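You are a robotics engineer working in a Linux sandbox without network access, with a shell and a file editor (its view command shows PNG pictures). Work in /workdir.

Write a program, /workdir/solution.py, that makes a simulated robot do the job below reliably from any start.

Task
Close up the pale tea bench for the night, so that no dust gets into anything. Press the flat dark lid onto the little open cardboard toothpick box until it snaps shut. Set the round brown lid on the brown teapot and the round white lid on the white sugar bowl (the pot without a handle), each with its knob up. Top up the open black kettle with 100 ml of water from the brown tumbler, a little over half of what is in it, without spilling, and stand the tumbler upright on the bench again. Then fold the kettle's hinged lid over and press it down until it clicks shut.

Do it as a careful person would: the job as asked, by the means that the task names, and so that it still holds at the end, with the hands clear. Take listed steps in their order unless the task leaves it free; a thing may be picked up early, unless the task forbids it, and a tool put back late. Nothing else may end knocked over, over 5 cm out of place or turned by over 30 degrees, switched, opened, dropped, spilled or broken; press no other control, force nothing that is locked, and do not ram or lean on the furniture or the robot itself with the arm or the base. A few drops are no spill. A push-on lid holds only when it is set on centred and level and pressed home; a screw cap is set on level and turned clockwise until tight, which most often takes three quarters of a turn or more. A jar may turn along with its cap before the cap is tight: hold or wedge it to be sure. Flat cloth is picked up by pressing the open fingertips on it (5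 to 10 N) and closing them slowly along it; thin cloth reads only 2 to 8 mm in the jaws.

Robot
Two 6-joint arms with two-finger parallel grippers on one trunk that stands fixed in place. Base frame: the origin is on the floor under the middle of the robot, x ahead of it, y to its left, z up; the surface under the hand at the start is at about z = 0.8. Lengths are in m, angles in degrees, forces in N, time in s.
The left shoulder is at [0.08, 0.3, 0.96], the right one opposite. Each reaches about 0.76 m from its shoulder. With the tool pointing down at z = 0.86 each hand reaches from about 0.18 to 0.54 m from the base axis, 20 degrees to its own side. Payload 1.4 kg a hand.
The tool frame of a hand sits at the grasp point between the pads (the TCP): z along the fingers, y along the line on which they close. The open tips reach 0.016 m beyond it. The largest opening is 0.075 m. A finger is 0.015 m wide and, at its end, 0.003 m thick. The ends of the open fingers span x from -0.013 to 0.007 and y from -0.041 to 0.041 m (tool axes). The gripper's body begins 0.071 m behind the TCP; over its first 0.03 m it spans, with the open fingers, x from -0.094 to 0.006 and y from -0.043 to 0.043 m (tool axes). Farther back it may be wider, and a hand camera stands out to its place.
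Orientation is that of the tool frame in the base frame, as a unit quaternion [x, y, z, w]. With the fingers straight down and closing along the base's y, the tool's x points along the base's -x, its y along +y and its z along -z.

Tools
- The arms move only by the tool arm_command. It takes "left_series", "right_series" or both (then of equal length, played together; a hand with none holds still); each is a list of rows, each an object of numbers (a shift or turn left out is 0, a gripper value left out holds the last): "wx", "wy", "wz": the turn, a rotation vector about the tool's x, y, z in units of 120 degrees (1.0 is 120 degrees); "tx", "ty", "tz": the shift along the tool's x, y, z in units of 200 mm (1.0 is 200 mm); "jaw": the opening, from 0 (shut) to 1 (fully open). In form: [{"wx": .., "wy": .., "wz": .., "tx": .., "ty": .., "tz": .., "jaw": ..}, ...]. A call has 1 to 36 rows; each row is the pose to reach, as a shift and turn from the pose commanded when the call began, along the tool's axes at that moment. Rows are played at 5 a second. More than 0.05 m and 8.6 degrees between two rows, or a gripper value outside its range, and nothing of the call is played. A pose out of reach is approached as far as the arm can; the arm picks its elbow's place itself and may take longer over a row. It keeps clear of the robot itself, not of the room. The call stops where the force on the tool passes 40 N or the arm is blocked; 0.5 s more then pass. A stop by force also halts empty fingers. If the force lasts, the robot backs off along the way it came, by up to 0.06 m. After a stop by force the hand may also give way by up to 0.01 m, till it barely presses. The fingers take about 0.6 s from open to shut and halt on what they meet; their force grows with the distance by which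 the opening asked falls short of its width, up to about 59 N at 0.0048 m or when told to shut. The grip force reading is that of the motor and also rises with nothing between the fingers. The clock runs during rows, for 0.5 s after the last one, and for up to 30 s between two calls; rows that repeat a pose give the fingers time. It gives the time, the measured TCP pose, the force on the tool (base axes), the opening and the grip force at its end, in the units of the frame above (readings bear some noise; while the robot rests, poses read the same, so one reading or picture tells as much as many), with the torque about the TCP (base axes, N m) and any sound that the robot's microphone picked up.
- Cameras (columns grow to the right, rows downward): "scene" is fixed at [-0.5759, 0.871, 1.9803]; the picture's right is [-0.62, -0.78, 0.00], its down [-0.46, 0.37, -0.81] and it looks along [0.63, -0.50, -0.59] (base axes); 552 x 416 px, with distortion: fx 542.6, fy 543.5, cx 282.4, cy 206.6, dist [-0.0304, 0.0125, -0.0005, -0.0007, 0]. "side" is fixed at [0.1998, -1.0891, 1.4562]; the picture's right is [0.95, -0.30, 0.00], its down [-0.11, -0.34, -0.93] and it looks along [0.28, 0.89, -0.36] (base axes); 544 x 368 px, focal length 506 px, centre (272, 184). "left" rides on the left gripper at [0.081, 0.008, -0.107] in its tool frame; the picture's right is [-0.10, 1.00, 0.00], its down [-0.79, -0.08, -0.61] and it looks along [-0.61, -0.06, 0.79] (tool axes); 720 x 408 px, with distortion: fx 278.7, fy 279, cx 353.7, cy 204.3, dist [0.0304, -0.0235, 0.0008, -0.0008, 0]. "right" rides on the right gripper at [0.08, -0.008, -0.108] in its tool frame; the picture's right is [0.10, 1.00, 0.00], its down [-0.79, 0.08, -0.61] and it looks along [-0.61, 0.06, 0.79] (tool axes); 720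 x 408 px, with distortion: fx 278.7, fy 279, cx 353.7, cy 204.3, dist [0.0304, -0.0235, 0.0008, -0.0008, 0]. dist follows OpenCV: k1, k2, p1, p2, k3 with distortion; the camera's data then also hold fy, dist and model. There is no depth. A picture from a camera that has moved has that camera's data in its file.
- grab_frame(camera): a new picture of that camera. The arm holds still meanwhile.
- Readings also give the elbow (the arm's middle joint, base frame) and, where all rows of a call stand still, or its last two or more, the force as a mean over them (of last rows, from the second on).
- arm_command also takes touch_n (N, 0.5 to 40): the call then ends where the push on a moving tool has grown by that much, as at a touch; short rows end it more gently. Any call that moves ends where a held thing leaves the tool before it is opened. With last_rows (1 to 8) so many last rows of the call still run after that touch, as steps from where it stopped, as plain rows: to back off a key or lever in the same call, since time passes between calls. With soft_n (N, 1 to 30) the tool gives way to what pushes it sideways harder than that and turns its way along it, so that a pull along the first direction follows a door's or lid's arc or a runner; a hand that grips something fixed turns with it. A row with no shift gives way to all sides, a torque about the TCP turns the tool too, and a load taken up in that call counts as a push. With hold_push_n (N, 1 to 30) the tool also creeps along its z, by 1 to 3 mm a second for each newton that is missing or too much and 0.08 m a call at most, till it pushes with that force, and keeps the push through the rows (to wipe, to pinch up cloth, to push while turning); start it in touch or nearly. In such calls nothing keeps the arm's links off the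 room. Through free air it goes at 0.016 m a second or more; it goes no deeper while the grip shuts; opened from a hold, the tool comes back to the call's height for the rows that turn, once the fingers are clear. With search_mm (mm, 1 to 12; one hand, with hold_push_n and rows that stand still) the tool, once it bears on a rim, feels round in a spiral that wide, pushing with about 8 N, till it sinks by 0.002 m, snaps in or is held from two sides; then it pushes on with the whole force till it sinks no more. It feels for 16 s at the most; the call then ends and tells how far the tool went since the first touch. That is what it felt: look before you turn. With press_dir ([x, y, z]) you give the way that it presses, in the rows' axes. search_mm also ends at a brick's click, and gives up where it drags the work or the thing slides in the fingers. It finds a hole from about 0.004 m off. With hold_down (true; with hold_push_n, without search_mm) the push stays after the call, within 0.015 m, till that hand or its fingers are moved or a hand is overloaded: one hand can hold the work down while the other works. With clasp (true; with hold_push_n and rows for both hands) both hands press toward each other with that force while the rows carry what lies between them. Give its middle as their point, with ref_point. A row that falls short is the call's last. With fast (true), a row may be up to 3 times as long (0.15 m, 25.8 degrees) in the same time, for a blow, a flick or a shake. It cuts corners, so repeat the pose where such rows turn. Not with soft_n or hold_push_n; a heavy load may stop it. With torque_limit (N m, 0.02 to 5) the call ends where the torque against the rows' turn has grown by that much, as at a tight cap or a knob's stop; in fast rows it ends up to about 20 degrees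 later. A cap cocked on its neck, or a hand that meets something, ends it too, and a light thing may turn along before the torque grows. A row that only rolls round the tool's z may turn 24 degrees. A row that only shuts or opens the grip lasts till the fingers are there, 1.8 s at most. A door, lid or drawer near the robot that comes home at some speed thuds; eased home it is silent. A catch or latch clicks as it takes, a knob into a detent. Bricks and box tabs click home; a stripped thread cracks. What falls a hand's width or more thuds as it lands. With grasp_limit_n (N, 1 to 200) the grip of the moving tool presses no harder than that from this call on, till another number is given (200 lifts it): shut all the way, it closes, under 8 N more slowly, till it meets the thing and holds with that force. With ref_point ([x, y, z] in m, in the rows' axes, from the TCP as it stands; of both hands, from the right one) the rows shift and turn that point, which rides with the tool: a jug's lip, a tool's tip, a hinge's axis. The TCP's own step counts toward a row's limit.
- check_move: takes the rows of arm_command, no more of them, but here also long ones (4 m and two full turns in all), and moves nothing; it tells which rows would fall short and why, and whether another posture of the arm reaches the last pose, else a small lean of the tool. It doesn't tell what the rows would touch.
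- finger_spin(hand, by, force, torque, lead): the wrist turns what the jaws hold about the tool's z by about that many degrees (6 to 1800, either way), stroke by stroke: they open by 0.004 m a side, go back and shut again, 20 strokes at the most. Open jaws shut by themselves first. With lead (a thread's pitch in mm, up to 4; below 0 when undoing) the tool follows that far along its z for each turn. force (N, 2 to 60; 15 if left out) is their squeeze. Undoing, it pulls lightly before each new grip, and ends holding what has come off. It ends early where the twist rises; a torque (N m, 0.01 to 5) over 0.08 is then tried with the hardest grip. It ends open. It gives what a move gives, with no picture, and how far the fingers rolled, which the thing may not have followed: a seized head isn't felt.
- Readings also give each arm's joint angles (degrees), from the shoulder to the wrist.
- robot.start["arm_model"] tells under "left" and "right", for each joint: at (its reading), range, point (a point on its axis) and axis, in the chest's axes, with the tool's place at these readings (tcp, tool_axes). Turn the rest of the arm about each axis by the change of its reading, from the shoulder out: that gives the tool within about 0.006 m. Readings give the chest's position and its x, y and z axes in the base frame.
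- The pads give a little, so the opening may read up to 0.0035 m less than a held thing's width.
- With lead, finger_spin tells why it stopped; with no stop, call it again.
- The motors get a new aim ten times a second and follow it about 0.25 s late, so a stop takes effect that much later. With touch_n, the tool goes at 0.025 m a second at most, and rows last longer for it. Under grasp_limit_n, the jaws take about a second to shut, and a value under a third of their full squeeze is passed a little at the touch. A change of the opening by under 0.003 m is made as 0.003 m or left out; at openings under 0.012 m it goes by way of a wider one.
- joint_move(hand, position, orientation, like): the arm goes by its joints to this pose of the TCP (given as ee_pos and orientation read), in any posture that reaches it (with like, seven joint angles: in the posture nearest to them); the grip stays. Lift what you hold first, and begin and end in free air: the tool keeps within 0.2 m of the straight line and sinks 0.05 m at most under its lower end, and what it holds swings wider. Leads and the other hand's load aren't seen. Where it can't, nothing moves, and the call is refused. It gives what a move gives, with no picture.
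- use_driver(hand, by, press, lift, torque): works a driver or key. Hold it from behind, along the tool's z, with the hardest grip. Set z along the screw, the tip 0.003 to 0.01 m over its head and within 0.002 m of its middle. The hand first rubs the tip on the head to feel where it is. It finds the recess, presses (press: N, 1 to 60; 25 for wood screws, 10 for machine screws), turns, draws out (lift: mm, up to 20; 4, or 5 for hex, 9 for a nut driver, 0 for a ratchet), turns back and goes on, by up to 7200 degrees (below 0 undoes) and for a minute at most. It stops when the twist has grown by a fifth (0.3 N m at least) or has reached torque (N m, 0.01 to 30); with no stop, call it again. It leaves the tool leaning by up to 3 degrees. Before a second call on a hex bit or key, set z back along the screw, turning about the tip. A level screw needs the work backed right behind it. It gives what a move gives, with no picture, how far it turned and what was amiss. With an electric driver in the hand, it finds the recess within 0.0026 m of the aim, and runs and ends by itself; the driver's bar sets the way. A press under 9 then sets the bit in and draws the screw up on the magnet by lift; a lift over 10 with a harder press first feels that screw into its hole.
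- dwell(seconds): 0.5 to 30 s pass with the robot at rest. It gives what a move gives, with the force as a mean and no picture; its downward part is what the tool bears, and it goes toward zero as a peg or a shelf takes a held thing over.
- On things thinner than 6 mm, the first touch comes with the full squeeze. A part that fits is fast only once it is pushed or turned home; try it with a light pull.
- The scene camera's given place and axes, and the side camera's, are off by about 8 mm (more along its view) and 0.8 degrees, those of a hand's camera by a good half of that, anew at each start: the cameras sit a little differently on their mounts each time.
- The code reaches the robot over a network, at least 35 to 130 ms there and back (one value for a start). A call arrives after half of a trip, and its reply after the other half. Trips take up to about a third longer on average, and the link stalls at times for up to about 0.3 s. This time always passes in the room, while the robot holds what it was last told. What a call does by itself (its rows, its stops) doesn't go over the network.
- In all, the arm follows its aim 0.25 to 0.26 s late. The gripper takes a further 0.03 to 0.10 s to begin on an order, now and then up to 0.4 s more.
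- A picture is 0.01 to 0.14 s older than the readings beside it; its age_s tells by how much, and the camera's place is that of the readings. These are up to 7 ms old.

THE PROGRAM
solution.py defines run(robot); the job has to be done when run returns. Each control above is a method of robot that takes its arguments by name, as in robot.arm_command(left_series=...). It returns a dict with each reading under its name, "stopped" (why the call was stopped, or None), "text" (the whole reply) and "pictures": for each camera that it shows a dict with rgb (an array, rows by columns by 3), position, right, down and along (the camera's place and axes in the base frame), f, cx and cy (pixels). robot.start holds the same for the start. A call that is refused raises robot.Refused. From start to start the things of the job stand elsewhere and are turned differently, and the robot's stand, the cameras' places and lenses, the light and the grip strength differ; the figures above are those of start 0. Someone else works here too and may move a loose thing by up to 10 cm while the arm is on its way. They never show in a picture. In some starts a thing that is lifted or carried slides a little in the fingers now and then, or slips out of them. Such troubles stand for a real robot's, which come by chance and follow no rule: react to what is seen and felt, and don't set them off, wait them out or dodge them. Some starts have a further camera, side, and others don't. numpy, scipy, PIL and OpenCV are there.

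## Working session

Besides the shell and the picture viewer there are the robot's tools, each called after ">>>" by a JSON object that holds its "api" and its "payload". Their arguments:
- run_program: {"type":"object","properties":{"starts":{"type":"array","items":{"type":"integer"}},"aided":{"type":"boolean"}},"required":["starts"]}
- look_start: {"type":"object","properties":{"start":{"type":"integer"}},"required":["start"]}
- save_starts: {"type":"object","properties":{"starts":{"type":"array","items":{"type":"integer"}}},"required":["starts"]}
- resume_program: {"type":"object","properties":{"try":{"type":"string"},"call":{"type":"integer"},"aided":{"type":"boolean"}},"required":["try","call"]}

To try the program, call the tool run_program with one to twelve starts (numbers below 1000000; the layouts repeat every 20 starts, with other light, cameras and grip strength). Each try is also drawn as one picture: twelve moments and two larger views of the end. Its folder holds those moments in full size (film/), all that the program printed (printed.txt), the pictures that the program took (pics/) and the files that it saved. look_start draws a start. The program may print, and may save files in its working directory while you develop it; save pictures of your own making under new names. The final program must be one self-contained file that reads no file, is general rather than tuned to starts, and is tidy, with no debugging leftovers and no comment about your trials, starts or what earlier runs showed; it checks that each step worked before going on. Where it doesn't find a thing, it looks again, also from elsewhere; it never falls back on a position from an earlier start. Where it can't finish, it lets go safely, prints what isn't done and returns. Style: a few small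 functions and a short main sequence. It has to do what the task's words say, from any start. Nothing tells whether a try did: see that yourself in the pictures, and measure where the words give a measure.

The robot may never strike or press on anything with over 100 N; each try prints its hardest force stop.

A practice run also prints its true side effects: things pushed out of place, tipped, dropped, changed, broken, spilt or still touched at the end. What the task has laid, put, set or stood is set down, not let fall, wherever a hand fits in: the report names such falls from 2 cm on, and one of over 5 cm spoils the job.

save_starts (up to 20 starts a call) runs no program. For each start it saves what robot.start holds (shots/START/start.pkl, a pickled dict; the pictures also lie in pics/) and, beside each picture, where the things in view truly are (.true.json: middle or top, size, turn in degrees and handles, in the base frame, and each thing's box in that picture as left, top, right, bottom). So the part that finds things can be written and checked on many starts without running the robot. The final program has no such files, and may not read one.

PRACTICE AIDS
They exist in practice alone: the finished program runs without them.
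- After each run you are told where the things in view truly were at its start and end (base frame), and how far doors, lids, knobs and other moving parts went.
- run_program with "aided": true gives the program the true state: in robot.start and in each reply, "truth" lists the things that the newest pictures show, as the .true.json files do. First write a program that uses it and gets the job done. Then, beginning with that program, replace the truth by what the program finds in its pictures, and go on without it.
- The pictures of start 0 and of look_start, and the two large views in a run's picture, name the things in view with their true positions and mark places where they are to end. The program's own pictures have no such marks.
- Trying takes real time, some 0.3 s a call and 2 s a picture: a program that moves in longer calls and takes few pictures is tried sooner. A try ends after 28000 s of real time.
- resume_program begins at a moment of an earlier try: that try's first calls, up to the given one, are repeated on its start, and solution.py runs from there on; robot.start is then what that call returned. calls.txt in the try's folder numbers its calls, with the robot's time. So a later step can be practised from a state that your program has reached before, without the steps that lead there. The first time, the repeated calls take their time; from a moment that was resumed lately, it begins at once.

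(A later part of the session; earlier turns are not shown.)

>>> {"api": "run_program", "payload": {"starts": [78,79,80,82,83,85,87,88,89,90,91,92], "aided": true}}

```text
start 78: the program ran to its end; ended at 555 s after 351 calls; force stops 0; side effects: none; picture: runs/067_start78/film.png
truly, at the start (base frame, m): empty toothpick box middle [0.492, 0.262, 0.81], turned -83.0 degrees; teapot lid middle [0.4, -0.164, 0.816], turned 79.0 degrees; brown teapot middle [0.636, -0.178, 0.847], turned 49.0 degrees; sugar bowl lid middle [0.491, 0.138, 0.818], turned 83.0 degrees; sugar bowl middle [0.568, 0.0, 0.832], turned -92.0 degrees; smoked tumbler middle [0.58, 0.38, 0.865], turned 90.0 degrees; kettle middle [0.64, 0.187, 0.914], turned -90.0 degrees; tea bench top [0.58, -0.05, 0.8], turned 90.0 degrees; kettle lid middle [0.641, 0.165, 1.072], turned to 82.0 degrees (shut 0.0, open 82.0); toothpick box lid middle [0.43, 0.28, 0.804], turned 90.0 degrees; white guest towel middle [0.474, 0.44, 0.812], its own corners [[0.528, 0.378, 0.803], [0.531, 0.383, 0.809], [0.553, 0.397, 0.807], [0.529, 0.376, 0.819]], 29% lying open; blue teacup middle [0.5, -0.45, 0.836], turned -140.0 degrees; kettle switch middle [0.543, 0.163, 0.838], turned to 0.0 degrees (shut 0.0, open 14.0); kettle base middle [0.64, 0.218, 0.811], turned -90.0 degrees; tea tray middle [0.54, -0.54, 0.825], turned 90.0 degrees; teaspoon middle [0.61, -0.55, 0.816], turned 95.0 degrees
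truly, at the end (base frame, m): empty toothpick box middle [0.512, 0.31, 0.81], turned -83.0 degrees; teapot lid middle [0.64, -0.175, 0.903], turned 118.0 degrees; brown teapot middle [0.636, -0.178, 0.847], turned 49.0 degrees; sugar bowl lid middle [0.569, -0.001, 0.876], turned 68.0 degrees; sugar bowl middle [0.568, 0.0, 0.832], turned -92.0 degrees; smoked tumbler middle [0.585, 0.381, 0.865], turned 90.0 degrees; kettle middle [0.64, 0.187, 0.914], turned -90.0 degrees; tea bench top [0.58, -0.05, 0.8], turned 90.0 degrees; kettle lid middle [0.64, 0.215, 1.015], turned to -0.0 degrees (shut 0.0, open 82.0); toothpick box lid middle [0.427, 0.278, 0.804], turned 90.0 degrees; white guest towel middle [0.474, 0.44, 0.812], its own corners [[0.528, 0.378, 0.803], [0.531, 0.383, 0.809], [0.553, 0.397, 0.807], [0.529, 0.376, 0.819]], 29% lying open; blue teacup middle [0.5, -0.45, 0.836], turned -140.0 degrees; kettle switch middle [0.543, 0.163, 0.838], turned to 0.0 degrees (shut 0.0, open 14.0); tea tray middle [0.54, -0.54, 0.825], turned 90.0 degrees; kettle base middle [0.64, 0.218, 0.811], turned -90.0 degrees; white teacup middle [0.49, -0.64, 0.836], turned -120.0 degrees
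truly, parts that move: kettle lid turns from 0 (shut) to 82 (open) degrees: 82 at the start, -0 to 82 on the way, -0 at the end; kettle switch turns from 0 (shut) to 14 (open) degrees: 0 at the start, 0 to 0 on the way, 0 at the end; towel warmer switch turns from -7 (shut) to 7 (open) degrees: -7 at the start, -7 to -7 on the way, -7 at the end; teapot cupboard left door turns from 0 (shut) to 95 (open) degrees: 0 at the start, 0 to 0 on the way, 0 at the end; teapot cupboard right door turns from 0 (shut) to 95 (open) degrees: 0 at the start, 0 to 0 on the way, 0 at the end; dial turns from 0 (shut) to 355 (open) degrees: 0 at the start, 0 to 0 on the way, 0 at the end
Trouble: no way is within reach and clear of the other things
Trouble: no way is within reach and clear of the other things
Trouble: no way is within reach and clear of the other things
Trouble: no way is within reach and clear of the other things
Poured 97 ml into the kettle.
Not done: shut the toothpick box

start 79: the program ran to its end; ended at 455 s after 255 calls; force stops 0; side effects: none; picture: runs/067_start79/film.png
truly, at the start (base frame, m): empty toothpick box middle [0.457, 0.183, 0.81], turned 48.0 degrees; teapot lid middle [0.404, -0.069, 0.816], turned -18.0 degrees; brown teapot middle [0.548, -0.228, 0.847], turned -173.0 degrees; sugar bowl lid middle [0.466, 0.042, 0.818], turned -179.0 degrees; sugar bowl middle [0.58, 0.03, 0.832], turned 90.0 degrees; smoked tumbler middle [0.58, 0.38, 0.865], turned 90.0 degrees; kettle middle [0.64, 0.187, 0.914], turned -90.0 degrees; tea bench top [0.58, -0.05, 0.8], turned 90.0 degrees; kettle lid middle [0.641, 0.165, 1.072], turned to 82.0 degrees (shut 0.0, open 82.0); toothpick box lid middle [0.43, 0.28,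 0.804], turned 90.0 degrees; white guest towel middle [0.474, 0.44, 0.812], its own corners [[0.528, 0.378, 0.803], [0.531, 0.383, 0.809], [0.553, 0.397, 0.807], [0.529, 0.376, 0.819]], 29% lying open; blue teacup middle [0.5, -0.45, 0.836], turned -140.0 degrees; kettle switch middle [0.543, 0.163, 0.838], turned to 0.0 degrees (shut 0.0, open 14.0); kettle base middle [0.64, 0.218, 0.811], turned -90.0 degrees; tea tray middle [0.54, -0.54, 0.825], turned 90.0 degrees; teaspoon middle [0.61, -0.55, 0.816], turned 95.0 degrees
truly, at the end (base frame, m): empty toothpick box middle [0.456, 0.174, 0.81], turned 48.0 degrees; teapot lid middle [0.547, -0.227, 0.903], turned 27.0 degrees; brown teapot middle [0.548, -0.227, 0.847], turned -173.0 degrees; sugar bowl lid middle [0.58, 0.029, 0.876], turned -179.0 degrees; sugar bowl middle [0.58, 0.03, 0.832], turned 90.0 degrees; smoked tumbler middle [0.583, 0.38, 0.865], turned 90.0 degrees; kettle middle [0.64, 0.187, 0.914], turned -90.0 degrees; tea bench top [0.58, -0.05, 0.8], turned 90.0 degrees; kettle lid middle [0.641, 0.215, 1.015], turned to -0.0 degrees (shut 0.0, open 82.0); toothpick box lid middle [0.456, 0.174, 0.817], turned -132.0 degrees; white guest towel middle [0.474, 0.44, 0.812], its own corners [[0.528, 0.378, 0.803], [0.531, 0.383, 0.809], [0.553, 0.397, 0.807], [0.529, 0.376, 0.819]], 29% lying open; blue teacup middle [0.5, -0.45, 0.836], turned -140.0 degrees; kettle switch middle [0.543, 0.163, 0.838], turned to 0.0 degrees (shut 0.0, open 14.0); tea tray middle [0.54, -0.54, 0.825], turned 90.0 degrees; kettle base middle [0.64, 0.218, 0.811], turned -90.0 degrees
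truly, parts that move: kettle lid turns from 0 (shut) to 82 (open) degrees: 82 at the start, -0 to 82 on the way, -0 at the end; kettle switch turns from 0 (shut) to 14 (open) degrees: 0 at the start, 0 to 0 on the way, 0 at the end; towel warmer switch turns from -7 (shut) to 7 (open) degrees: -7 at the start, -7 to -7 on the way, -7 at the end; teapot cupboard left door turns from 0 (shut) to 95 (open) degrees: 0 at the start, 0 to 0 on the way, 0 at the end; dial turns from 0 (shut) to 355 (open) degrees: 0 at the start, 0 to 0 on the way, 0 at the end
Trouble: the teapot lid isn't where it was
Poured 106 ml into the kettle.
The tea bench is closed up.

start 80: the program ran to its end; ended at 604 s after 383 calls; force stops 0; side effects: none; picture: runs/067_start80/film.png
truly, at the start (base frame, m): empty toothpick box middle [0.433, 0.215, 0.81], turned -91.0 degrees; teapot lid middle [0.351, -0.04, 0.816], turned -91.0 degrees; brown teapot middle [0.592, -0.22, 0.847], turned -1.0 degrees; sugar bowl lid middle [0.344, 0.075, 0.818], turned -73.0 degrees; sugar bowl middle [0.651, -0.088, 0.832], turned 97.0 degrees; smoked tumbler middle [0.53, 0.33, 0.865], turned 90.0 degrees; kettle middle [0.59, 0.137, 0.914], turned -90.0 degrees; tea bench top [0.53, -0.1, 0.8], turned 90.0 degrees; kettle lid middle [0.591, 0.115, 1.072], turned to 82.0 degrees (shut 0.0, open 82.0); toothpick box lid middle [0.38, 0.23, 0.804], turned 90.0 degrees; white guest towel middle [0.424, 0.39, 0.812], its own corners [[0.478, 0.328, 0.803], [0.481, 0.333, 0.809], [0.503, 0.347, 0.807], [0.479, 0.326, 0.819]], 29% lying open; blue teacup middle [0.45, -0.5, 0.836], turned -140.0 degrees; kettle switch middle [0.493, 0.113, 0.838], turned to 0.0 degrees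 (shut 0.0, open 14.0); kettle base middle [0.59, 0.168, 0.811], turned -90.0 degrees; tea tray middle [0.49, -0.59, 0.825], turned 90.0 degrees; towel warmer switch middle [0.538, 0.59, 0.834], turned to -7.0 degrees (shut -7.0, open 7.0)
truly, at the end (base frame, m): empty toothpick box middle [0.455, 0.141, 0.81], turned -91.0 degrees; teapot lid middle [0.597, -0.219, 0.903], turned -121.0 degrees; brown teapot middle [0.592, -0.22, 0.847], turned -1.0 degrees; sugar bowl lid middle [0.65, -0.088, 0.876], turned -148.0 degrees; sugar bowl middle [0.651, -0.088, 0.832], turned 97.0 degrees; smoked tumbler middle [0.534, 0.329, 0.865], turned 90.0 degrees; kettle middle [0.59, 0.136, 0.914], turned -90.0 degrees; tea bench top [0.53, -0.1, 0.8], turned 90.0 degrees; kettle lid middle [0.59, 0.164, 1.015], turned to -0.0 degrees (shut 0.0, open 82.0); toothpick box lid middle [0.385, 0.232, 0.804], turned 91.0 degrees; white guest towel middle [0.424, 0.39, 0.812], its own corners [[0.478, 0.328, 0.803], [0.481, 0.333, 0.809], [0.503, 0.347, 0.807], [0.479, 0.326, 0.819]], 29% lying open; blue teacup middle [0.45, -0.5, 0.836], turned -140.0 degrees; kettle switch middle [0.493, 0.112, 0.838], turned to 0.0 degrees (shut 0.0, open 14.0); kettle base middle [0.59, 0.168, 0.811], turned -90.0 degrees; tea tray middle [0.49, -0.59, 0.825], turned 90.0 degrees; towel warmer switch middle [0.538, 0.59, 0.834], turned to -7.0 degrees (shut -7.0, open 7.0)
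truly, parts that move: kettle lid turns from 0 (shut) to 82 (open) degrees: 82 at the start, -0 to 82 on the way, -0 at the end; kettle switch turns from 0 (shut) to 14 (open) degrees: 0 at the start, 0 to 0 on the way, 0 at the end; towel warmer switch turns from -7 (shut) to 7 (open) degrees: -7 at the start, -7 to -7 on the way, -7 at the end; teapot cupboard left door turns from 0 (shut) to 95 (open) degrees: 0 at the start, 0 to 0 on the way, 0 at the end; dial turns from 0 (shut) to 355 (open) degrees: 0 at the start, 0 to 0 on the way, 0 at the end
Trouble: no way is within reach and clear of the other things
Trouble: no way is within reach and clear of the other things
Trouble: no way is within reach and clear of the other things
Trouble: no way is within reach and clear of the other things
Poured 98 ml into the kettle.
Not done: shut the toothpick box

start 82: the program ran to its end; ended at 421 s after 236 calls; force stops 0; side effects: none; picture: runs/067_start82/film.png
truly, at the start (base frame, m): empty toothpick box middle [0.408, 0.073, 0.81], turned 57.0 degrees; teapot lid middle [0.414, -0.223, 0.816], turned -40.0 degrees; brown teapot middle [0.562, -0.295, 0.847], turned 108.0 degrees; sugar bowl lid middle [0.408, -0.049, 0.818], turned 41.0 degrees; sugar bowl middle [0.702, -0.103, 0.832], turned 149.0 degrees; smoked tumbler middle [0.58, 0.28, 0.865], turned 90.0 degrees; kettle middle [0.64, 0.087, 0.914], turned -90.0 degrees; tea bench top [0.58, -0.15, 0.8], turned 90.0 degrees; kettle lid middle [0.641, 0.065, 1.072], turned to 82.0 degrees (shut 0.0, open 82.0); white guest towel middle [0.474, 0.34, 0.812], its own corners [[0.528, 0.278, 0.803], [0.531, 0.283, 0.809], [0.553, 0.297, 0.807], [0.529, 0.276, 0.819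]], 29% lying open; toothpick box lid middle [0.43, 0.18, 0.804], turned 90.0 degrees; blue teacup middle [0.5, -0.55, 0.836], turned -140.0 degrees; kettle switch middle [0.543, 0.063, 0.838], turned to 0.0 degrees (shut 0.0, open 14.0); towel warmer switch middle [0.588, 0.54, 0.834], turned to -7.0 degrees (shut -7.0, open 7.0); kettle base middle [0.64, 0.118, 0.811], turned -90.0 degrees; tea tray middle [0.54, -0.64, 0.825], turned 90.0 degrees
truly, at the end (base frame, m): empty toothpick box middle [0.407, 0.083, 0.81], turned 57.0 degrees; teapot lid middle [0.563, -0.294, 0.903], turned -25.0 degrees; brown teapot middle [0.562, -0.295, 0.847], turned 108.0 degrees; sugar bowl lid middle [0.702, -0.103, 0.876], turned -20.0 degrees; sugar bowl middle [0.702, -0.103, 0.832], turned 149.0 degrees; smoked tumbler middle [0.583, 0.279, 0.865], turned 90.0 degrees; kettle middle [0.64, 0.087, 0.914], turned -90.0 degrees; tea bench top [0.58, -0.15, 0.8], turned 90.0 degrees; kettle lid middle [0.64, 0.115, 1.015], turned to -0.0 degrees (shut 0.0, open 82.0); white guest towel middle [0.474, 0.34, 0.812], its own corners [[0.528, 0.278, 0.803], [0.531, 0.283, 0.809], [0.553, 0.297, 0.807], [0.529, 0.276, 0.819]], 29% lying open; toothpick box lid middle [0.407, 0.083, 0.817], turned 57.0 degrees; blue teacup middle [0.5, -0.55, 0.836], turned -140.0 degrees; kettle switch middle [0.543, 0.063, 0.838], turned to 0.0 degrees (shut 0.0, open 14.0); towel warmer switch middle [0.588, 0.54, 0.834], turned to -7.0 degrees (shut -7.0, open 7.0)
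truly, parts that move: kettle lid turns from 0 (shut) to 82 (open) degrees: 82 at the start, -0 to 82 on the way, -0 at the end; kettle switch turns from 0 (shut) to 14 (open) degrees: 0 at the start, 0 to 0 on the way, 0 at the end; towel warmer switch turns from -7 (shut) to 7 (open) degrees: -7 at the start, -7 to -7 on the way, -7 at the end; teapot cupboard left door turns from 0 (shut) to 95 (open) degrees: 0 at the start, 0 to 0 on the way, 0 at the end; dial turns from 0 (shut) to 355 (open) degrees: 0 at the start, 0 to 0 on the way, 0 at the end; towel warmer door turns from 0 (shut) to 110 (open) degrees: 0 at the start, 0 to 0 on the way, 0 at the end
Poured 105 ml into the kettle.
The tea bench is closed up.

start 83: the program ran to its end; ended at 454 s after 247 calls; force stops 0; side effects: none; picture: runs/067_start83/film.png
truly, at the start (base frame, m): empty toothpick box middle [0.47, -0.017, 0.81], turned -122.0 degrees; teapot lid middle [0.482, -0.357, 0.816], turned -21.0 degrees; brown teapot middle [0.671, -0.33, 0.847], turned 21.0 degrees; sugar bowl lid middle [0.475, -0.146, 0.818], turned -66.0 degrees; sugar bowl middle [0.676, -0.146, 0.832], turned -154.0 degrees; smoked tumbler middle [0.63, 0.23, 0.865], turned 90.0 degrees; kettle middle [0.69, 0.037, 0.914], turned -90.0 degrees; tea bench top [0.63, -0.2, 0.8], turned 90.0 degrees; kettle lid middle [0.691, 0.015, 1.072], turned to 82.0 degrees (shut 0.0, open 82.0); white guest towel middle [0.524, 0.29, 0.812], its own corners [[0.578, 0.228, 0.803], [0.581, 0.233, 0.809], [0.603, 0.247, 0.807], [0.579, 0.226, 0.819]], 29% lying open; toothpick box lid middle [0.48, 0.13, 0.804], turned 90.0 degrees; blue teacup middle [0.55, -0.6, 0.836], turned -140.0 degrees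; kettle switch middle [0.593, 0.013, 0.838], turned to 0.0 degrees (shut 0.0, open 14.0); kettle base middle [0.69, 0.068, 0.811], turned -90.0 degrees; towel chest top drawer middle [0.615, 0.56, 0.646], slid to 0.0 (shut 0.0, open 0.37); towel warmer door middle [0.637, 0.639, 0.999], turned to 0.0 degrees (shut 0.0, open 110.0)
truly, at the end (base frame, m): empty toothpick box middle [0.47, -0.025, 0.81], turned -123.0 degrees; teapot lid middle [0.676, -0.328, 0.903], turned -51.0 degrees; brown teapot middle [0.672, -0.33, 0.847], turned 21.0 degrees; sugar bowl lid middle [0.677, -0.145, 0.876], turned -32.0 degrees; sugar bowl middle [0.677, -0.146, 0.832], turned -153.0 degrees; smoked tumbler middle [0.631, 0.232, 0.865], turned 99.0 degrees; kettle middle [0.69, 0.036, 0.914], turned -90.0 degrees; tea bench top [0.63, -0.2, 0.8], turned 90.0 degrees; kettle lid middle [0.69, 0.064, 1.015], turned to -0.0 degrees (shut 0.0, open 82.0); white guest towel middle [0.524, 0.29, 0.812], its own corners [[0.578, 0.228, 0.803], [0.581, 0.233, 0.809], [0.603, 0.247, 0.807], [0.579, 0.226, 0.819]], 29% lying open; toothpick box lid middle [0.47, -0.025, 0.817], turned 58.0 degrees
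truly, parts that move: kettle lid turns from 0 (shut) to 82 (open) degrees: 82 at the start, -0 to 82 on the way, -0 at the end; kettle switch turns from 0 (shut) to 14 (open) degrees: 0 at the start, 0 to 0 on the way, 0 at the end; towel chest top drawer slides from 0 (shut) to 370 (open) mm: 0 at the start, 0 to 0 on the way, 0 at the end; towel warmer door turns from 0 (shut) to 110 (open) degrees: 0 at the start, 0 to 0 on the way, 0 at the end; towel warmer switch turns from -7 (shut) to 7 (open) degrees: -7 at the start, -7 to -7 on the way, -7 at the end; teapot cupboard left door turns from 0 (shut) to 95 (open) degrees: 0 at the start, 0 to 0 on the way, 0 at the end; dial turns from 0 (shut) to 355 (open) degrees: 0 at the start, 0 to 0 on the way, 0 at the end
Poured 112 ml into the kettle.
The tea bench is closed up.

start 85: the program ran to its end; ended at 452 s after 258 calls; force stops 0; side effects: none; picture: runs/067_start85/film.png
truly, at the start (base frame, m): empty toothpick box middle [0.421, 0.052, 0.81], turned 134.0 degrees; teapot lid middle [0.4, -0.205, 0.816], turned -101.0 degrees; brown teapot middle [0.587, -0.277, 0.847], turned -155.0 degrees; sugar bowl lid middle [0.416, -0.056, 0.818], turned -46.0 degrees; sugar bowl middle [0.58, -0.07, 0.832], turned 90.0 degrees; smoked tumbler middle [0.58, 0.28, 0.865], turned 90.0 degrees; kettle middle [0.64, 0.087, 0.914], turned -90.0 degrees; tea bench top [0.58, -0.15, 0.8], turned 90.0 degrees; kettle lid middle [0.641, 0.065, 1.072], turned to 82.0 degrees (shut 0.0, open 82.0); white guest towel middle [0.474, 0.34, 0.812], its own corners [[0.528, 0.278, 0.803], [0.531, 0.283, 0.809], [0.553, 0.297, 0.807], [0.529, 0.276, 0.819]], 29% lying open; toothpick box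 lid middle [0.43, 0.18, 0.804], turned 90.0 degrees; blue teacup middle [0.5, -0.55, 0.836], turned -140.0 degrees; kettle switch middle [0.543, 0.063, 0.838], turned to 0.0 degrees (shut 0.0, open 14.0); towel warmer switch middle [0.588, 0.54, 0.834], turned to -7.0 degrees (shut -7.0, open 7.0); kettle base middle [0.64, 0.118, 0.811], turned -90.0 degrees; tea tray middle [0.54, -0.64, 0.825], turned 90.0 degrees
truly, at the end (base frame, m): empty toothpick box middle [0.431, 0.049, 0.81], turned 133.0 degrees; teapot lid middle [0.586, -0.277, 0.903], turned -71.0 degrees; brown teapot middle [0.587, -0.277, 0.847], turned -155.0 degrees; sugar bowl lid middle [0.581, -0.069, 0.876], turned -77.0 degrees; sugar bowl middle [0.581, -0.07, 0.832], turned 90.0 degrees; smoked tumbler middle [0.584, 0.279, 0.865], turned 89.0 degrees; kettle middle [0.64, 0.087, 0.914], turned -90.0 degrees; tea bench top [0.58, -0.15, 0.8], turned 90.0 degrees; kettle lid middle [0.64, 0.115, 1.015], turned to -0.0 degrees (shut 0.0, open 82.0); white guest towel middle [0.474, 0.34, 0.812], its own corners [[0.528, 0.278, 0.803], [0.531, 0.283, 0.809], [0.553, 0.297, 0.807], [0.529, 0.276, 0.819]], 29% lying open; toothpick box lid middle [0.431, 0.049, 0.817], turned 133.0 degrees; blue teacup middle [0.5, -0.55, 0.836], turned -140.0 degrees; kettle switch middle [0.543, 0.063, 0.838], turned to 0.0 degrees (shut 0.0, open 14.0)
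truly, parts that move: kettle lid turns from 0 (shut) to 82 (open) degrees: 82 at the start, -0 to 82 on the way, -0 at the end; kettle switch turns from 0 (shut) to 14 (open) degrees: 0 at the start, 0 to 0 on the way, 0 at the end; towel warmer switch turns from -7 (shut) to 7 (open) degrees: -7 at the start, -7 to -7 on the way, -7 at the end; teapot cupboard left door turns from 0 (shut) to 95 (open) degrees: 0 at the start, 0 to 0 on the way, 0 at the end; dial turns from 0 (shut) to 355 (open) degrees: 0 at the start, 0 to 0 on the way, 0 at the end; towel warmer door turns from 0 (shut) to 110 (open) degrees: 0 at the start, 0 to 0 on the way, 0 at the end
Trouble: the sugar lid isn't where it was
Poured 99 ml into the kettle.
The tea bench is closed up.

start 87: the program ran to its end; ended at 517 s after 267 calls; force stops 0; side effects: none; picture: runs/067_start87/film.png
truly, at the start (base frame, m): empty toothpick box middle [0.355, 0.043, 0.81], turned -153.0 degrees; teapot lid middle [0.35, -0.208, 0.816], turned 177.0 degrees; brown teapot middle [0.536, -0.255, 0.847], turned -38.0 degrees; sugar bowl lid middle [0.341, -0.078, 0.818], turned 84.0 degrees; sugar bowl middle [0.53, -0.07, 0.832], turned 90.0 degrees; smoked tumbler middle [0.53, 0.28, 0.865], turned 90.0 degrees; kettle middle [0.59, 0.087, 0.914], turned -90.0 degrees; kettle lid middle [0.591, 0.065, 1.072], turned to 82.0 degrees (shut 0.0, open 82.0); white guest towel middle [0.424, 0.34, 0.812], its own corners [[0.478, 0.278, 0.803], [0.481, 0.283, 0.809], [0.503, 0.297, 0.807], [0.479, 0.276, 0.819]], 29% lying open; toothpick box lid middle [0.38, 0.18, 0.804], turned 90.0 degrees; blue teacup middle [0.45, -0.55, 0.836], turned -140.0 degrees; kettle switch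 middle [0.493, 0.063, 0.838], turned to 0.0 degrees (shut 0.0, open 14.0); kettle base middle [0.59, 0.118, 0.811], turned -90.0 degrees; towel warmer switch middle [0.538, 0.54, 0.834], turned to -7.0 degrees (shut -7.0, open 7.0); tea tray middle [0.49, -0.64, 0.825], turned 90.0 degrees; tea strainer middle [0.76, -0.4, 0.824], turned 98.0 degrees
truly, at the end (base frame, m): empty toothpick box middle [0.36, 0.051, 0.81], turned -154.0 degrees; teapot lid middle [0.54, -0.257, 0.903], turned 87.0 degrees; brown teapot middle [0.536, -0.255, 0.847], turned -38.0 degrees; sugar bowl lid middle [0.531, -0.07, 0.876], turned 64.0 degrees; sugar bowl middle [0.53, -0.07, 0.832], turned 90.0 degrees; smoked tumbler middle [0.534, 0.28, 0.865], turned 90.0 degrees; kettle middle [0.59, 0.087, 0.914], turned -90.0 degrees; tea bench top [0.53, -0.15, 0.8], turned 90.0 degrees; kettle lid middle [0.591, 0.114, 1.015], turned to -0.0 degrees (shut 0.0, open 82.0); white guest towel middle [0.424, 0.34, 0.812], its own corners [[0.478, 0.278, 0.803], [0.481, 0.283, 0.809], [0.503, 0.297, 0.807], [0.479, 0.276, 0.819]], 29% lying open; toothpick box lid middle [0.36, 0.051, 0.817], turned 27.0 degrees; blue teacup middle [0.45, -0.55, 0.836], turned -140.0 degrees; kettle switch middle [0.494, 0.062, 0.838], turned to 0.0 degrees (shut 0.0, open 14.0); towel warmer switch middle [0.538, 0.54, 0.834], turned to -7.0 degrees (shut -7.0, open 7.0); kettle base middle [0.59, 0.118, 0.811], turned -90.0 degrees
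truly, parts that move: kettle lid turns from 0 (shut) to 82 (open) degrees: 82 at the start, -0 to 82 on the way, -0 at the end; kettle switch turns from 0 (shut) to 14 (open) degrees: 0 at the start, 0 to 0 on the way, 0 at the end; towel warmer switch turns from -7 (shut) to 7 (open) degrees: -7 at the start, -7 to -7 on the way, -7 at the end; dial turns from 0 (shut) to 355 (open) degrees: 0 at the start, 0 to 0 on the way, 0 at the end; teapot cupboard left door turns from 0 (shut) to 95 (open) degrees: 0 at the start, 0 to 0 on the way, 0 at the end
Trouble: the right arm was stopped: stopped in row 5 (right hand): the held thing left the tool; the commanded pose is now the measured one
Poured 98 ml into the kettle.
The tea bench is closed up.

start 88: the program ran to its end; ended at 577 s after 288 calls; force stops 0; side effects: none; picture: runs/067_start88/film.png
truly, at the start (base frame, m): empty toothpick box middle [0.366, 0.134, 0.81], turned 55.0 degrees; teapot lid middle [0.439, -0.142, 0.816], turned 4.0 degrees; brown teapot middle [0.417, -0.281, 0.847], turned 162.0 degrees; sugar bowl lid middle [0.376, 0.024, 0.818], turned 70.0 degrees; sugar bowl middle [0.617, -0.053, 0.832], turned 69.0 degrees; smoked tumbler middle [0.48, 0.33, 0.865], turned 90.0 degrees; kettle middle [0.54, 0.137, 0.914], turned -90.0 degrees; tea bench top [0.48, -0.1, 0.8], turned 90.0 degrees; kettle lid middle [0.541, 0.115, 1.072], turned to 82.0 degrees (shut 0.0, open 82.0); toothpick box lid middle [0.33, 0.23, 0.804], turned 90.0 degrees; white guest towel middle [0.374, 0.39, 0.812], its own corners [[0.428, 0.328, 0.803], [0.431, 0.333, 0.809], [0.453, 0.347, 0.807], [0.429, 0.326, 0.819]], 29% lying open; blue teacup middle [0.4, -0.5, 0.836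], turned -140.0 degrees; kettle switch middle [0.443, 0.113, 0.838], turned to 0.0 degrees (shut 0.0, open 14.0); kettle base middle [0.54, 0.168, 0.811], turned -90.0 degrees; tea tray middle [0.44, -0.59, 0.825], turned 90.0 degrees; towel warmer switch middle [0.488, 0.59, 0.834], turned to -7.0 degrees (shut -7.0, open 7.0)
truly, at the end (base frame, m): empty toothpick box middle [0.374, 0.139, 0.81], turned 54.0 degrees; teapot lid middle [0.413, -0.278, 0.903], turned 20.0 degrees; brown teapot middle [0.417, -0.281, 0.847], turned 162.0 degrees; sugar bowl lid middle [0.428, 0.04, 0.818], turned 70.0 degrees; sugar bowl middle [0.617, -0.053, 0.832], turned 69.0 degrees; smoked tumbler middle [0.481, 0.331, 0.865], turned 86.0 degrees; kettle middle [0.54, 0.137, 0.914], turned -90.0 degrees; tea bench top [0.48, -0.1, 0.8], turned 90.0 degrees; kettle lid middle [0.541, 0.165, 1.015], turned to -0.0 degrees (shut 0.0, open 82.0); white guest towel middle [0.374, 0.39, 0.812], its own corners [[0.428, 0.328, 0.803], [0.431, 0.333, 0.809], [0.453, 0.347, 0.807], [0.429, 0.326, 0.819]], 29% lying open; toothpick box lid middle [0.374, 0.139, 0.817], turned 55.0 degrees; blue teacup middle [0.4, -0.5, 0.836], turned -140.0 degrees; kettle switch middle [0.443, 0.113, 0.838], turned to 0.0 degrees (shut 0.0, open 14.0); kettle base middle [0.54, 0.168, 0.811], turned -90.0 degrees; tea tray middle [0.44, -0.59, 0.825], turned 90.0 degrees; teaspoon middle [0.51, -0.6, 0.816], turned 95.0 degrees
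truly, parts that move: kettle lid turns from 0 (shut) to 82 (open) degrees: 82 at the start, -0 to 82 on the way, -0 at the end; kettle switch turns from 0 (shut) to 14 (open) degrees: 0 at the start, 0 to 0 on the way, 0 at the end; towel warmer switch turns from -7 (shut) to 7 (open) degrees: -7 at the start, -7 to -7 on the way, -7 at the end; teapot cupboard left door turns from 0 (shut) to 95 (open) degrees: 0 at the start, 0 to 0 on the way, 0 at the end; dial turns from 0 (shut) to 355 (open) degrees: 0 at the start, 0 to 0 on the way, 0 at the end
Trouble: the fingers missed the sugar lid
Trouble: the fingers missed the sugar lid
Trouble: the fingers missed the sugar lid
Trouble: the fingers missed the sugar lid
Poured 100 ml into the kettle.
Not done: set the lid on the sugar bowl

start 89: the program ran to its end; ended at 448 s after 269 calls; force stops 0; side effects: none; picture: runs/067_start89/film.png
truly, at the start (base frame, m): empty toothpick box middle [0.384, 0.052, 0.81], turned -66.0 degrees; teapot lid middle [0.418, -0.354, 0.816], turned 138.0 degrees; brown teapot middle [0.61, -0.285, 0.847], turned -14.0 degrees; sugar bowl lid middle [0.431, -0.068, 0.818], turned 84.0 degrees; sugar bowl middle [0.579, -0.141, 0.832], turned 6.0 degrees; smoked tumbler middle [0.58, 0.23, 0.865], turned 90.0 degrees; kettle middle [0.64, 0.037, 0.914], turned -90.0 degrees; tea bench top [0.58, -0.2, 0.8], turned 90.0 degrees; kettle lid middle [0.641, 0.015, 1.072], turned to 82.0 degrees (shut 0.0, open 82.0); white guest towel middle [0.474, 0.29, 0.812], its own corners [[0.528, 0.228, 0.803], [0.531, 0.233, 0.809], [0.553, 0.247, 0.807], [0.529, 0.226, 0.819]], 29% lying open; toothpick box lid middle [0.43, 0.13, 0.804], turned 90.0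 degrees; blue teacup middle [0.5, -0.6, 0.836], turned -140.0 degrees; kettle switch middle [0.543, 0.013, 0.838], turned to 0.0 degrees (shut 0.0, open 14.0); kettle base middle [0.64, 0.068, 0.811], turned -90.0 degrees; towel chest top drawer middle [0.565, 0.56, 0.646], slid to 0.0 (shut 0.0, open 0.37); towel warmer door middle [0.587, 0.639, 0.999], turned to 0.0 degrees (shut 0.0, open 110.0)
truly, at the end (base frame, m): empty toothpick box middle [0.392, 0.047, 0.81], turned -67.0 degrees; teapot lid middle [0.616, -0.286, 0.903], turned 93.0 degrees; brown teapot middle [0.611, -0.285, 0.847], turned -14.0 degrees; sugar bowl lid middle [0.58, -0.141, 0.876], turned 83.0 degrees; sugar bowl middle [0.579, -0.141, 0.832], turned 6.0 degrees; smoked tumbler middle [0.583, 0.229, 0.865], turned 91.0 degrees; kettle middle [0.64, 0.036, 0.914], turned -90.0 degrees; tea bench top [0.58, -0.2, 0.8], turned 90.0 degrees; kettle lid middle [0.641, 0.064, 1.015], turned to -0.0 degrees (shut 0.0, open 82.0); white guest towel middle [0.474, 0.29, 0.812], its own corners [[0.528, 0.228, 0.803], [0.531, 0.233, 0.809], [0.553, 0.247, 0.807], [0.529, 0.226, 0.819]], 29% lying open; toothpick box lid middle [0.392, 0.047, 0.817], turned 114.0 degrees; towel warmer switch middle [0.588, 0.49, 0.834], turned to -7.0 degrees (shut -7.0, open 7.0); blue teacup middle [0.5, -0.6, 0.836], turned -140.0 degrees; kettle switch middle [0.544, 0.012, 0.838], turned to 0.0 degrees (shut 0.0, open 14.0)
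truly, parts that move: kettle lid turns from 0 (shut) to 82 (open) degrees: 82 at the start, -0 to 82 on the way, -0 at the end; kettle switch turns from 0 (shut) to 14 (open) degrees: 0 at the start, 0 to 0 on the way, 0 at the end; towel chest top drawer slides from 0 (shut) to 370 (open) mm: 0 at the start, 0 to 0 on the way, 0 at the end; towel warmer door turns from 0 (shut) to 110 (open) degrees: 0 at the start, 0 to 0 on the way, 0 at the end; dial turns from 0 (shut) to 355 (open) degrees: 0 at the start, 0 to 0 on the way, 0 at the end; towel warmer switch turns from -7 (shut) to 7 (open) degrees: -7 at the start, -7 to -7 on the way, -7 at the end; teapot cupboard left door turns from 0 (shut) to 95 (open) degrees: 0 at the start, 0 to 0 on the way, 0 at the end
Poured 103 ml into the kettle.
The tea bench is closed up.

start 90: the program ran to its end; ended at 425 s after 239 calls; force stops 0; side effects: none; picture: runs/067_start90/film.png
truly, at the start (base frame, m): empty toothpick box middle [0.519, 0.035, 0.81], turned 163.0 degrees; teapot lid middle [0.462, -0.27, 0.816], turned -160.0 degrees; brown teapot middle [0.65, -0.346, 0.847], turned -168.0 degrees; sugar bowl lid middle [0.471, -0.097, 0.818], turned -84.0 degrees; sugar bowl middle [0.63, -0.12, 0.832], turned 90.0 degrees; smoked tumbler middle [0.63, 0.23, 0.865], turned 90.0 degrees; kettle middle [0.69, 0.037, 0.914], turned -90.0 degrees; tea bench top [0.63, -0.2, 0.8], turned 90.0 degrees; kettle lid middle [0.691, 0.015, 1.072], turned to 82.0 degrees (shut 0.0, open 82.0); white guest towel middle [0.524, 0.29, 0.812], its own corners [[0.578, 0.228, 0.803], [0.581, 0.233, 0.809], [0.603, 0.247, 0.807], [0.579, 0.226, 0.819]], 29% lying open; toothpick box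 lid middle [0.48, 0.13, 0.804], turned 90.0 degrees; blue teacup middle [0.55, -0.6, 0.836], turned -140.0 degrees; kettle switch middle [0.593, 0.013, 0.838], turned to 0.0 degrees (shut 0.0, open 14.0); kettle base middle [0.69, 0.068, 0.811], turned -90.0 degrees; towel chest top drawer middle [0.615, 0.56, 0.646], slid to 0.0 (shut 0.0, open 0.37); towel warmer door middle [0.637, 0.639, 0.999], turned to 0.0 degrees (shut 0.0, open 110.0)
truly, at the end (base frame, m): empty toothpick box middle [0.527, 0.028, 0.81], turned 162.0 degrees; teapot lid middle [0.649, -0.347, 0.903], turned 156.0 degrees; brown teapot middle [0.65, -0.346, 0.847], turned -168.0 degrees; sugar bowl lid middle [0.631, -0.12, 0.876], turned -114.0 degrees; sugar bowl middle [0.63, -0.12, 0.832], turned 90.0 degrees; smoked tumbler middle [0.634, 0.228, 0.865], turned 92.0 degrees; kettle middle [0.69, 0.037, 0.914], turned -90.0 degrees; tea bench top [0.63, -0.2, 0.8], turned 90.0 degrees; kettle lid middle [0.69, 0.065, 1.015], turned to -0.0 degrees (shut 0.0, open 82.0); white guest towel middle [0.524, 0.29, 0.812], its own corners [[0.578, 0.228, 0.803], [0.581, 0.233, 0.809], [0.603, 0.247, 0.807], [0.579, 0.226, 0.819]], 29% lying open; toothpick box lid middle [0.527, 0.028, 0.817], turned 162.0 degrees
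truly, parts that move: kettle lid turns from 0 (shut) to 82 (open) degrees: 82 at the start, -0 to 82 on the way, -0 at the end; kettle switch turns from 0 (shut) to 14 (open) degrees: 0 at the start, 0 to 0 on the way, 0 at the end; towel chest top drawer slides from 0 (shut) to 370 (open) mm: 0 at the start, 0 to 0 on the way, 0 at the end; towel warmer door turns from 0 (shut) to 110 (open) degrees: 0 at the start, 0 to 0 on the way, 0 at the end; towel warmer switch turns from -7 (shut) to 7 (open) degrees: -7 at the start, -7 to -7 on the way, -7 at the end; teapot cupboard left door turns from 0 (shut) to 95 (open) degrees: 0 at the start, 0 to 0 on the way, 0 at the end; dial turns from 0 (shut) to 355 (open) degrees: 0 at the start, 0 to 0 on the way, 0 at the end
Poured 97 ml into the kettle.
The tea bench is closed up.

start 91: the program ran to its end; ended at 437 s after 237 calls; force stops 0; side effects: none; picture: runs/067_start91/film.png
truly, at the start (base frame, m): empty toothpick box middle [0.394, 0.008, 0.81], turned 34.0 degrees; teapot lid middle [0.472, -0.279, 0.816], turned -177.0 degrees; brown teapot middle [0.602, -0.318, 0.847], turned -84.0 degrees; sugar bowl lid middle [0.417, -0.103, 0.818], turned 153.0 degrees; sugar bowl middle [0.542, -0.137, 0.832], turned -1.0 degrees; smoked tumbler middle [0.53, 0.23, 0.865], turned 90.0 degrees; kettle middle [0.59, 0.037, 0.914], turned -90.0 degrees; tea bench top [0.53, -0.2, 0.8], turned 90.0 degrees; kettle lid middle [0.591, 0.015, 1.072], turned to 82.0 degrees (shut 0.0, open 82.0); white guest towel middle [0.424, 0.29, 0.812], its own corners [[0.478, 0.228, 0.803], [0.481, 0.233, 0.809], [0.503, 0.247, 0.807], [0.479, 0.226, 0.819]], 29% lying open; toothpick box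 lid middle [0.38, 0.13, 0.804], turned 90.0 degrees; towel warmer switch middle [0.538, 0.49, 0.834], turned to -7.0 degrees (shut -7.0, open 7.0); blue teacup middle [0.45, -0.6, 0.836], turned -140.0 degrees; kettle switch middle [0.493, 0.013, 0.838], turned to 0.0 degrees (shut 0.0, open 14.0); kettle base middle [0.59, 0.068, 0.811], turned -90.0 degrees; towel chest top drawer middle [0.515, 0.56, 0.646], slid to 0.0 (shut 0.0, open 0.37)
truly, at the end (base frame, m): empty toothpick box middle [0.403, 0.008, 0.81], turned 33.0 degrees; teapot lid middle [0.605, -0.321, 0.903], turned -132.0 degrees; brown teapot middle [0.602, -0.318, 0.847], turned -85.0 degrees; sugar bowl lid middle [0.543, -0.137, 0.876], turned 138.0 degrees; sugar bowl middle [0.542, -0.137, 0.832], turned -1.0 degrees; smoked tumbler middle [0.533, 0.229, 0.865], turned 94.0 degrees; kettle middle [0.59, 0.036, 0.914], turned -90.0 degrees; tea bench top [0.53, -0.2, 0.8], turned 90.0 degrees; kettle lid middle [0.591, 0.064, 1.015], turned to -0.0 degrees (shut 0.0, open 82.0); white guest towel middle [0.424, 0.29, 0.812], its own corners [[0.478, 0.228, 0.803], [0.481, 0.233, 0.809], [0.503, 0.247, 0.807], [0.479, 0.226, 0.819]], 29% lying open; toothpick box lid middle [0.403, 0.008, 0.817], turned 34.0 degrees; towel warmer switch middle [0.538, 0.49, 0.834], turned to -7.0 degrees (shut -7.0, open 7.0); blue teacup middle [0.45, -0.6, 0.836], turned -140.0 degrees; kettle switch middle [0.494, 0.012, 0.838], turned to 0.0 degrees (shut 0.0, open 14.0); towel warmer door middle [0.537, 0.639, 0.999], turned to 0.0 degrees (shut 0.0, open 110.0)
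truly, parts that move: kettle lid turns from 0 (shut) to 82 (open) degrees: 82 at the start, -0 to 82 on the way, -0 at the end; towel warmer switch turns from -7 (shut) to 7 (open) degrees: -7 at the start, -7 to -7 on the way, -7 at the end; kettle switch turns from 0 (shut) to 14 (open) degrees: 0 at the start, 0 to 0 on the way, 0 at the end; towel chest top drawer slides from 0 (shut) to 370 (open) mm: 0 at the start, 0 to 0 on the way, 0 at the end; towel warmer door turns from 0 (shut) to 110 (open) degrees: 0 at the start, 0 to 0 on the way, 0 at the end; dial turns from 0 (shut) to 355 (open) degrees: 0 at the start, 0 to 0 on the way, 0 at the end; teapot cupboard left door turns from 0 (shut) to 95 (open) degrees: 0 at the start, 0 to 0 on the way, 0 at the end
Poured 102 ml into the kettle.
The tea bench is closed up.

start 92: the program ran to its end; ended at 422 s after 236 calls; force stops 0; side effects: none; picture: runs/067_start92/film.png
truly, at the start (base frame, m): empty toothpick box middle [0.287, 0.19, 0.81], turned -155.0 degrees; teapot lid middle [0.32, -0.063, 0.816], turned 103.0 degrees; brown teapot middle [0.465, -0.219, 0.847], turned -7.0 degrees; sugar bowl lid middle [0.345, 0.086, 0.818], turned -155.0 degrees; sugar bowl middle [0.48, 0.03, 0.832], turned 90.0 degrees; smoked tumbler middle [0.48, 0.38, 0.865], turned 90.0 degrees; kettle middle [0.54, 0.187, 0.914], turned -90.0 degrees; tea bench top [0.48, -0.05, 0.8], turned 90.0 degrees; kettle lid middle [0.541, 0.165, 1.072], turned to 82.0 degrees (shut 0.0, open 82.0); toothpick box lid middle [0.33, 0.28, 0.804], turned 90.0 degrees; blue teacup middle [0.4, -0.45, 0.836], turned -140.0 degrees; white guest towel middle [0.374, 0.44, 0.812], its own corners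 [[0.428, 0.378, 0.803], [0.431, 0.383, 0.809], [0.453, 0.397, 0.807], [0.429, 0.376, 0.819]], 29% lying open; tea tray middle [0.44, -0.54, 0.825], turned 90.0 degrees; kettle base middle [0.54, 0.218, 0.811], turned -90.0 degrees; teaspoon middle [0.51, -0.55, 0.816], turned 95.0 degrees; tea strainer middle [0.71, -0.3, 0.824], turned 98.0 degrees
truly, at the end (base frame, m): empty toothpick box middle [0.292, 0.2, 0.81], turned -154.0 degrees; teapot lid middle [0.47, -0.219, 0.903], turned 73.0 degrees; brown teapot middle [0.465, -0.219, 0.847], turned -7.0 degrees; sugar bowl lid middle [0.48, 0.031, 0.876], turned -170.0 degrees; sugar bowl middle [0.48, 0.03, 0.832], turned 90.0 degrees; smoked tumbler middle [0.485, 0.381, 0.865], turned 90.0 degrees; kettle middle [0.54, 0.187, 0.914], turned -90.0 degrees; tea bench top [0.48, -0.05, 0.8], turned 90.0 degrees; kettle lid middle [0.54, 0.215, 1.015], turned to -0.0 degrees (shut 0.0, open 82.0); toothpick box lid middle [0.292, 0.2, 0.817], turned -154.0 degrees; white guest towel middle [0.374, 0.44, 0.812], its own corners [[0.428, 0.378, 0.803], [0.431, 0.383, 0.809], [0.453, 0.397, 0.807], [0.429, 0.376, 0.819]], 29% lying open; blue teacup middle [0.4, -0.45, 0.836], turned -140.0 degrees; kettle switch middle [0.443, 0.162, 0.838], turned to 0.0 degrees (shut 0.0, open 14.0); kettle base middle [0.54, 0.218, 0.811], turned -90.0 degrees; tea tray middle [0.44, -0.54, 0.825], turned 90.0 degrees; teaspoon middle [0.51, -0.55, 0.816], turned 95.0 degrees
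truly, parts that move: kettle lid turns from 0 (shut) to 82 (open) degrees: 82 at the start, -0 to 82 on the way, -0 at the end; kettle switch turns from 0 (shut) to 14 (open) degrees: 0 at the start, 0 to 0 on the way, 0 at the end; towel warmer switch turns from -7 (shut) to 7 (open) degrees: -7 at the start, -7 to -7 on the way, -7 at the end; dial turns from 0 (shut) to 355 (open) degrees: 0 at the start, 0 to 0 on the way, 0 at the end; teapot cupboard left door turns from 0 (shut) to 95 (open) degrees: 0 at the start, 0 to 0 on the way, 0 at the end
Poured 103 ml into the kettle.
The tea bench is closed up.
```

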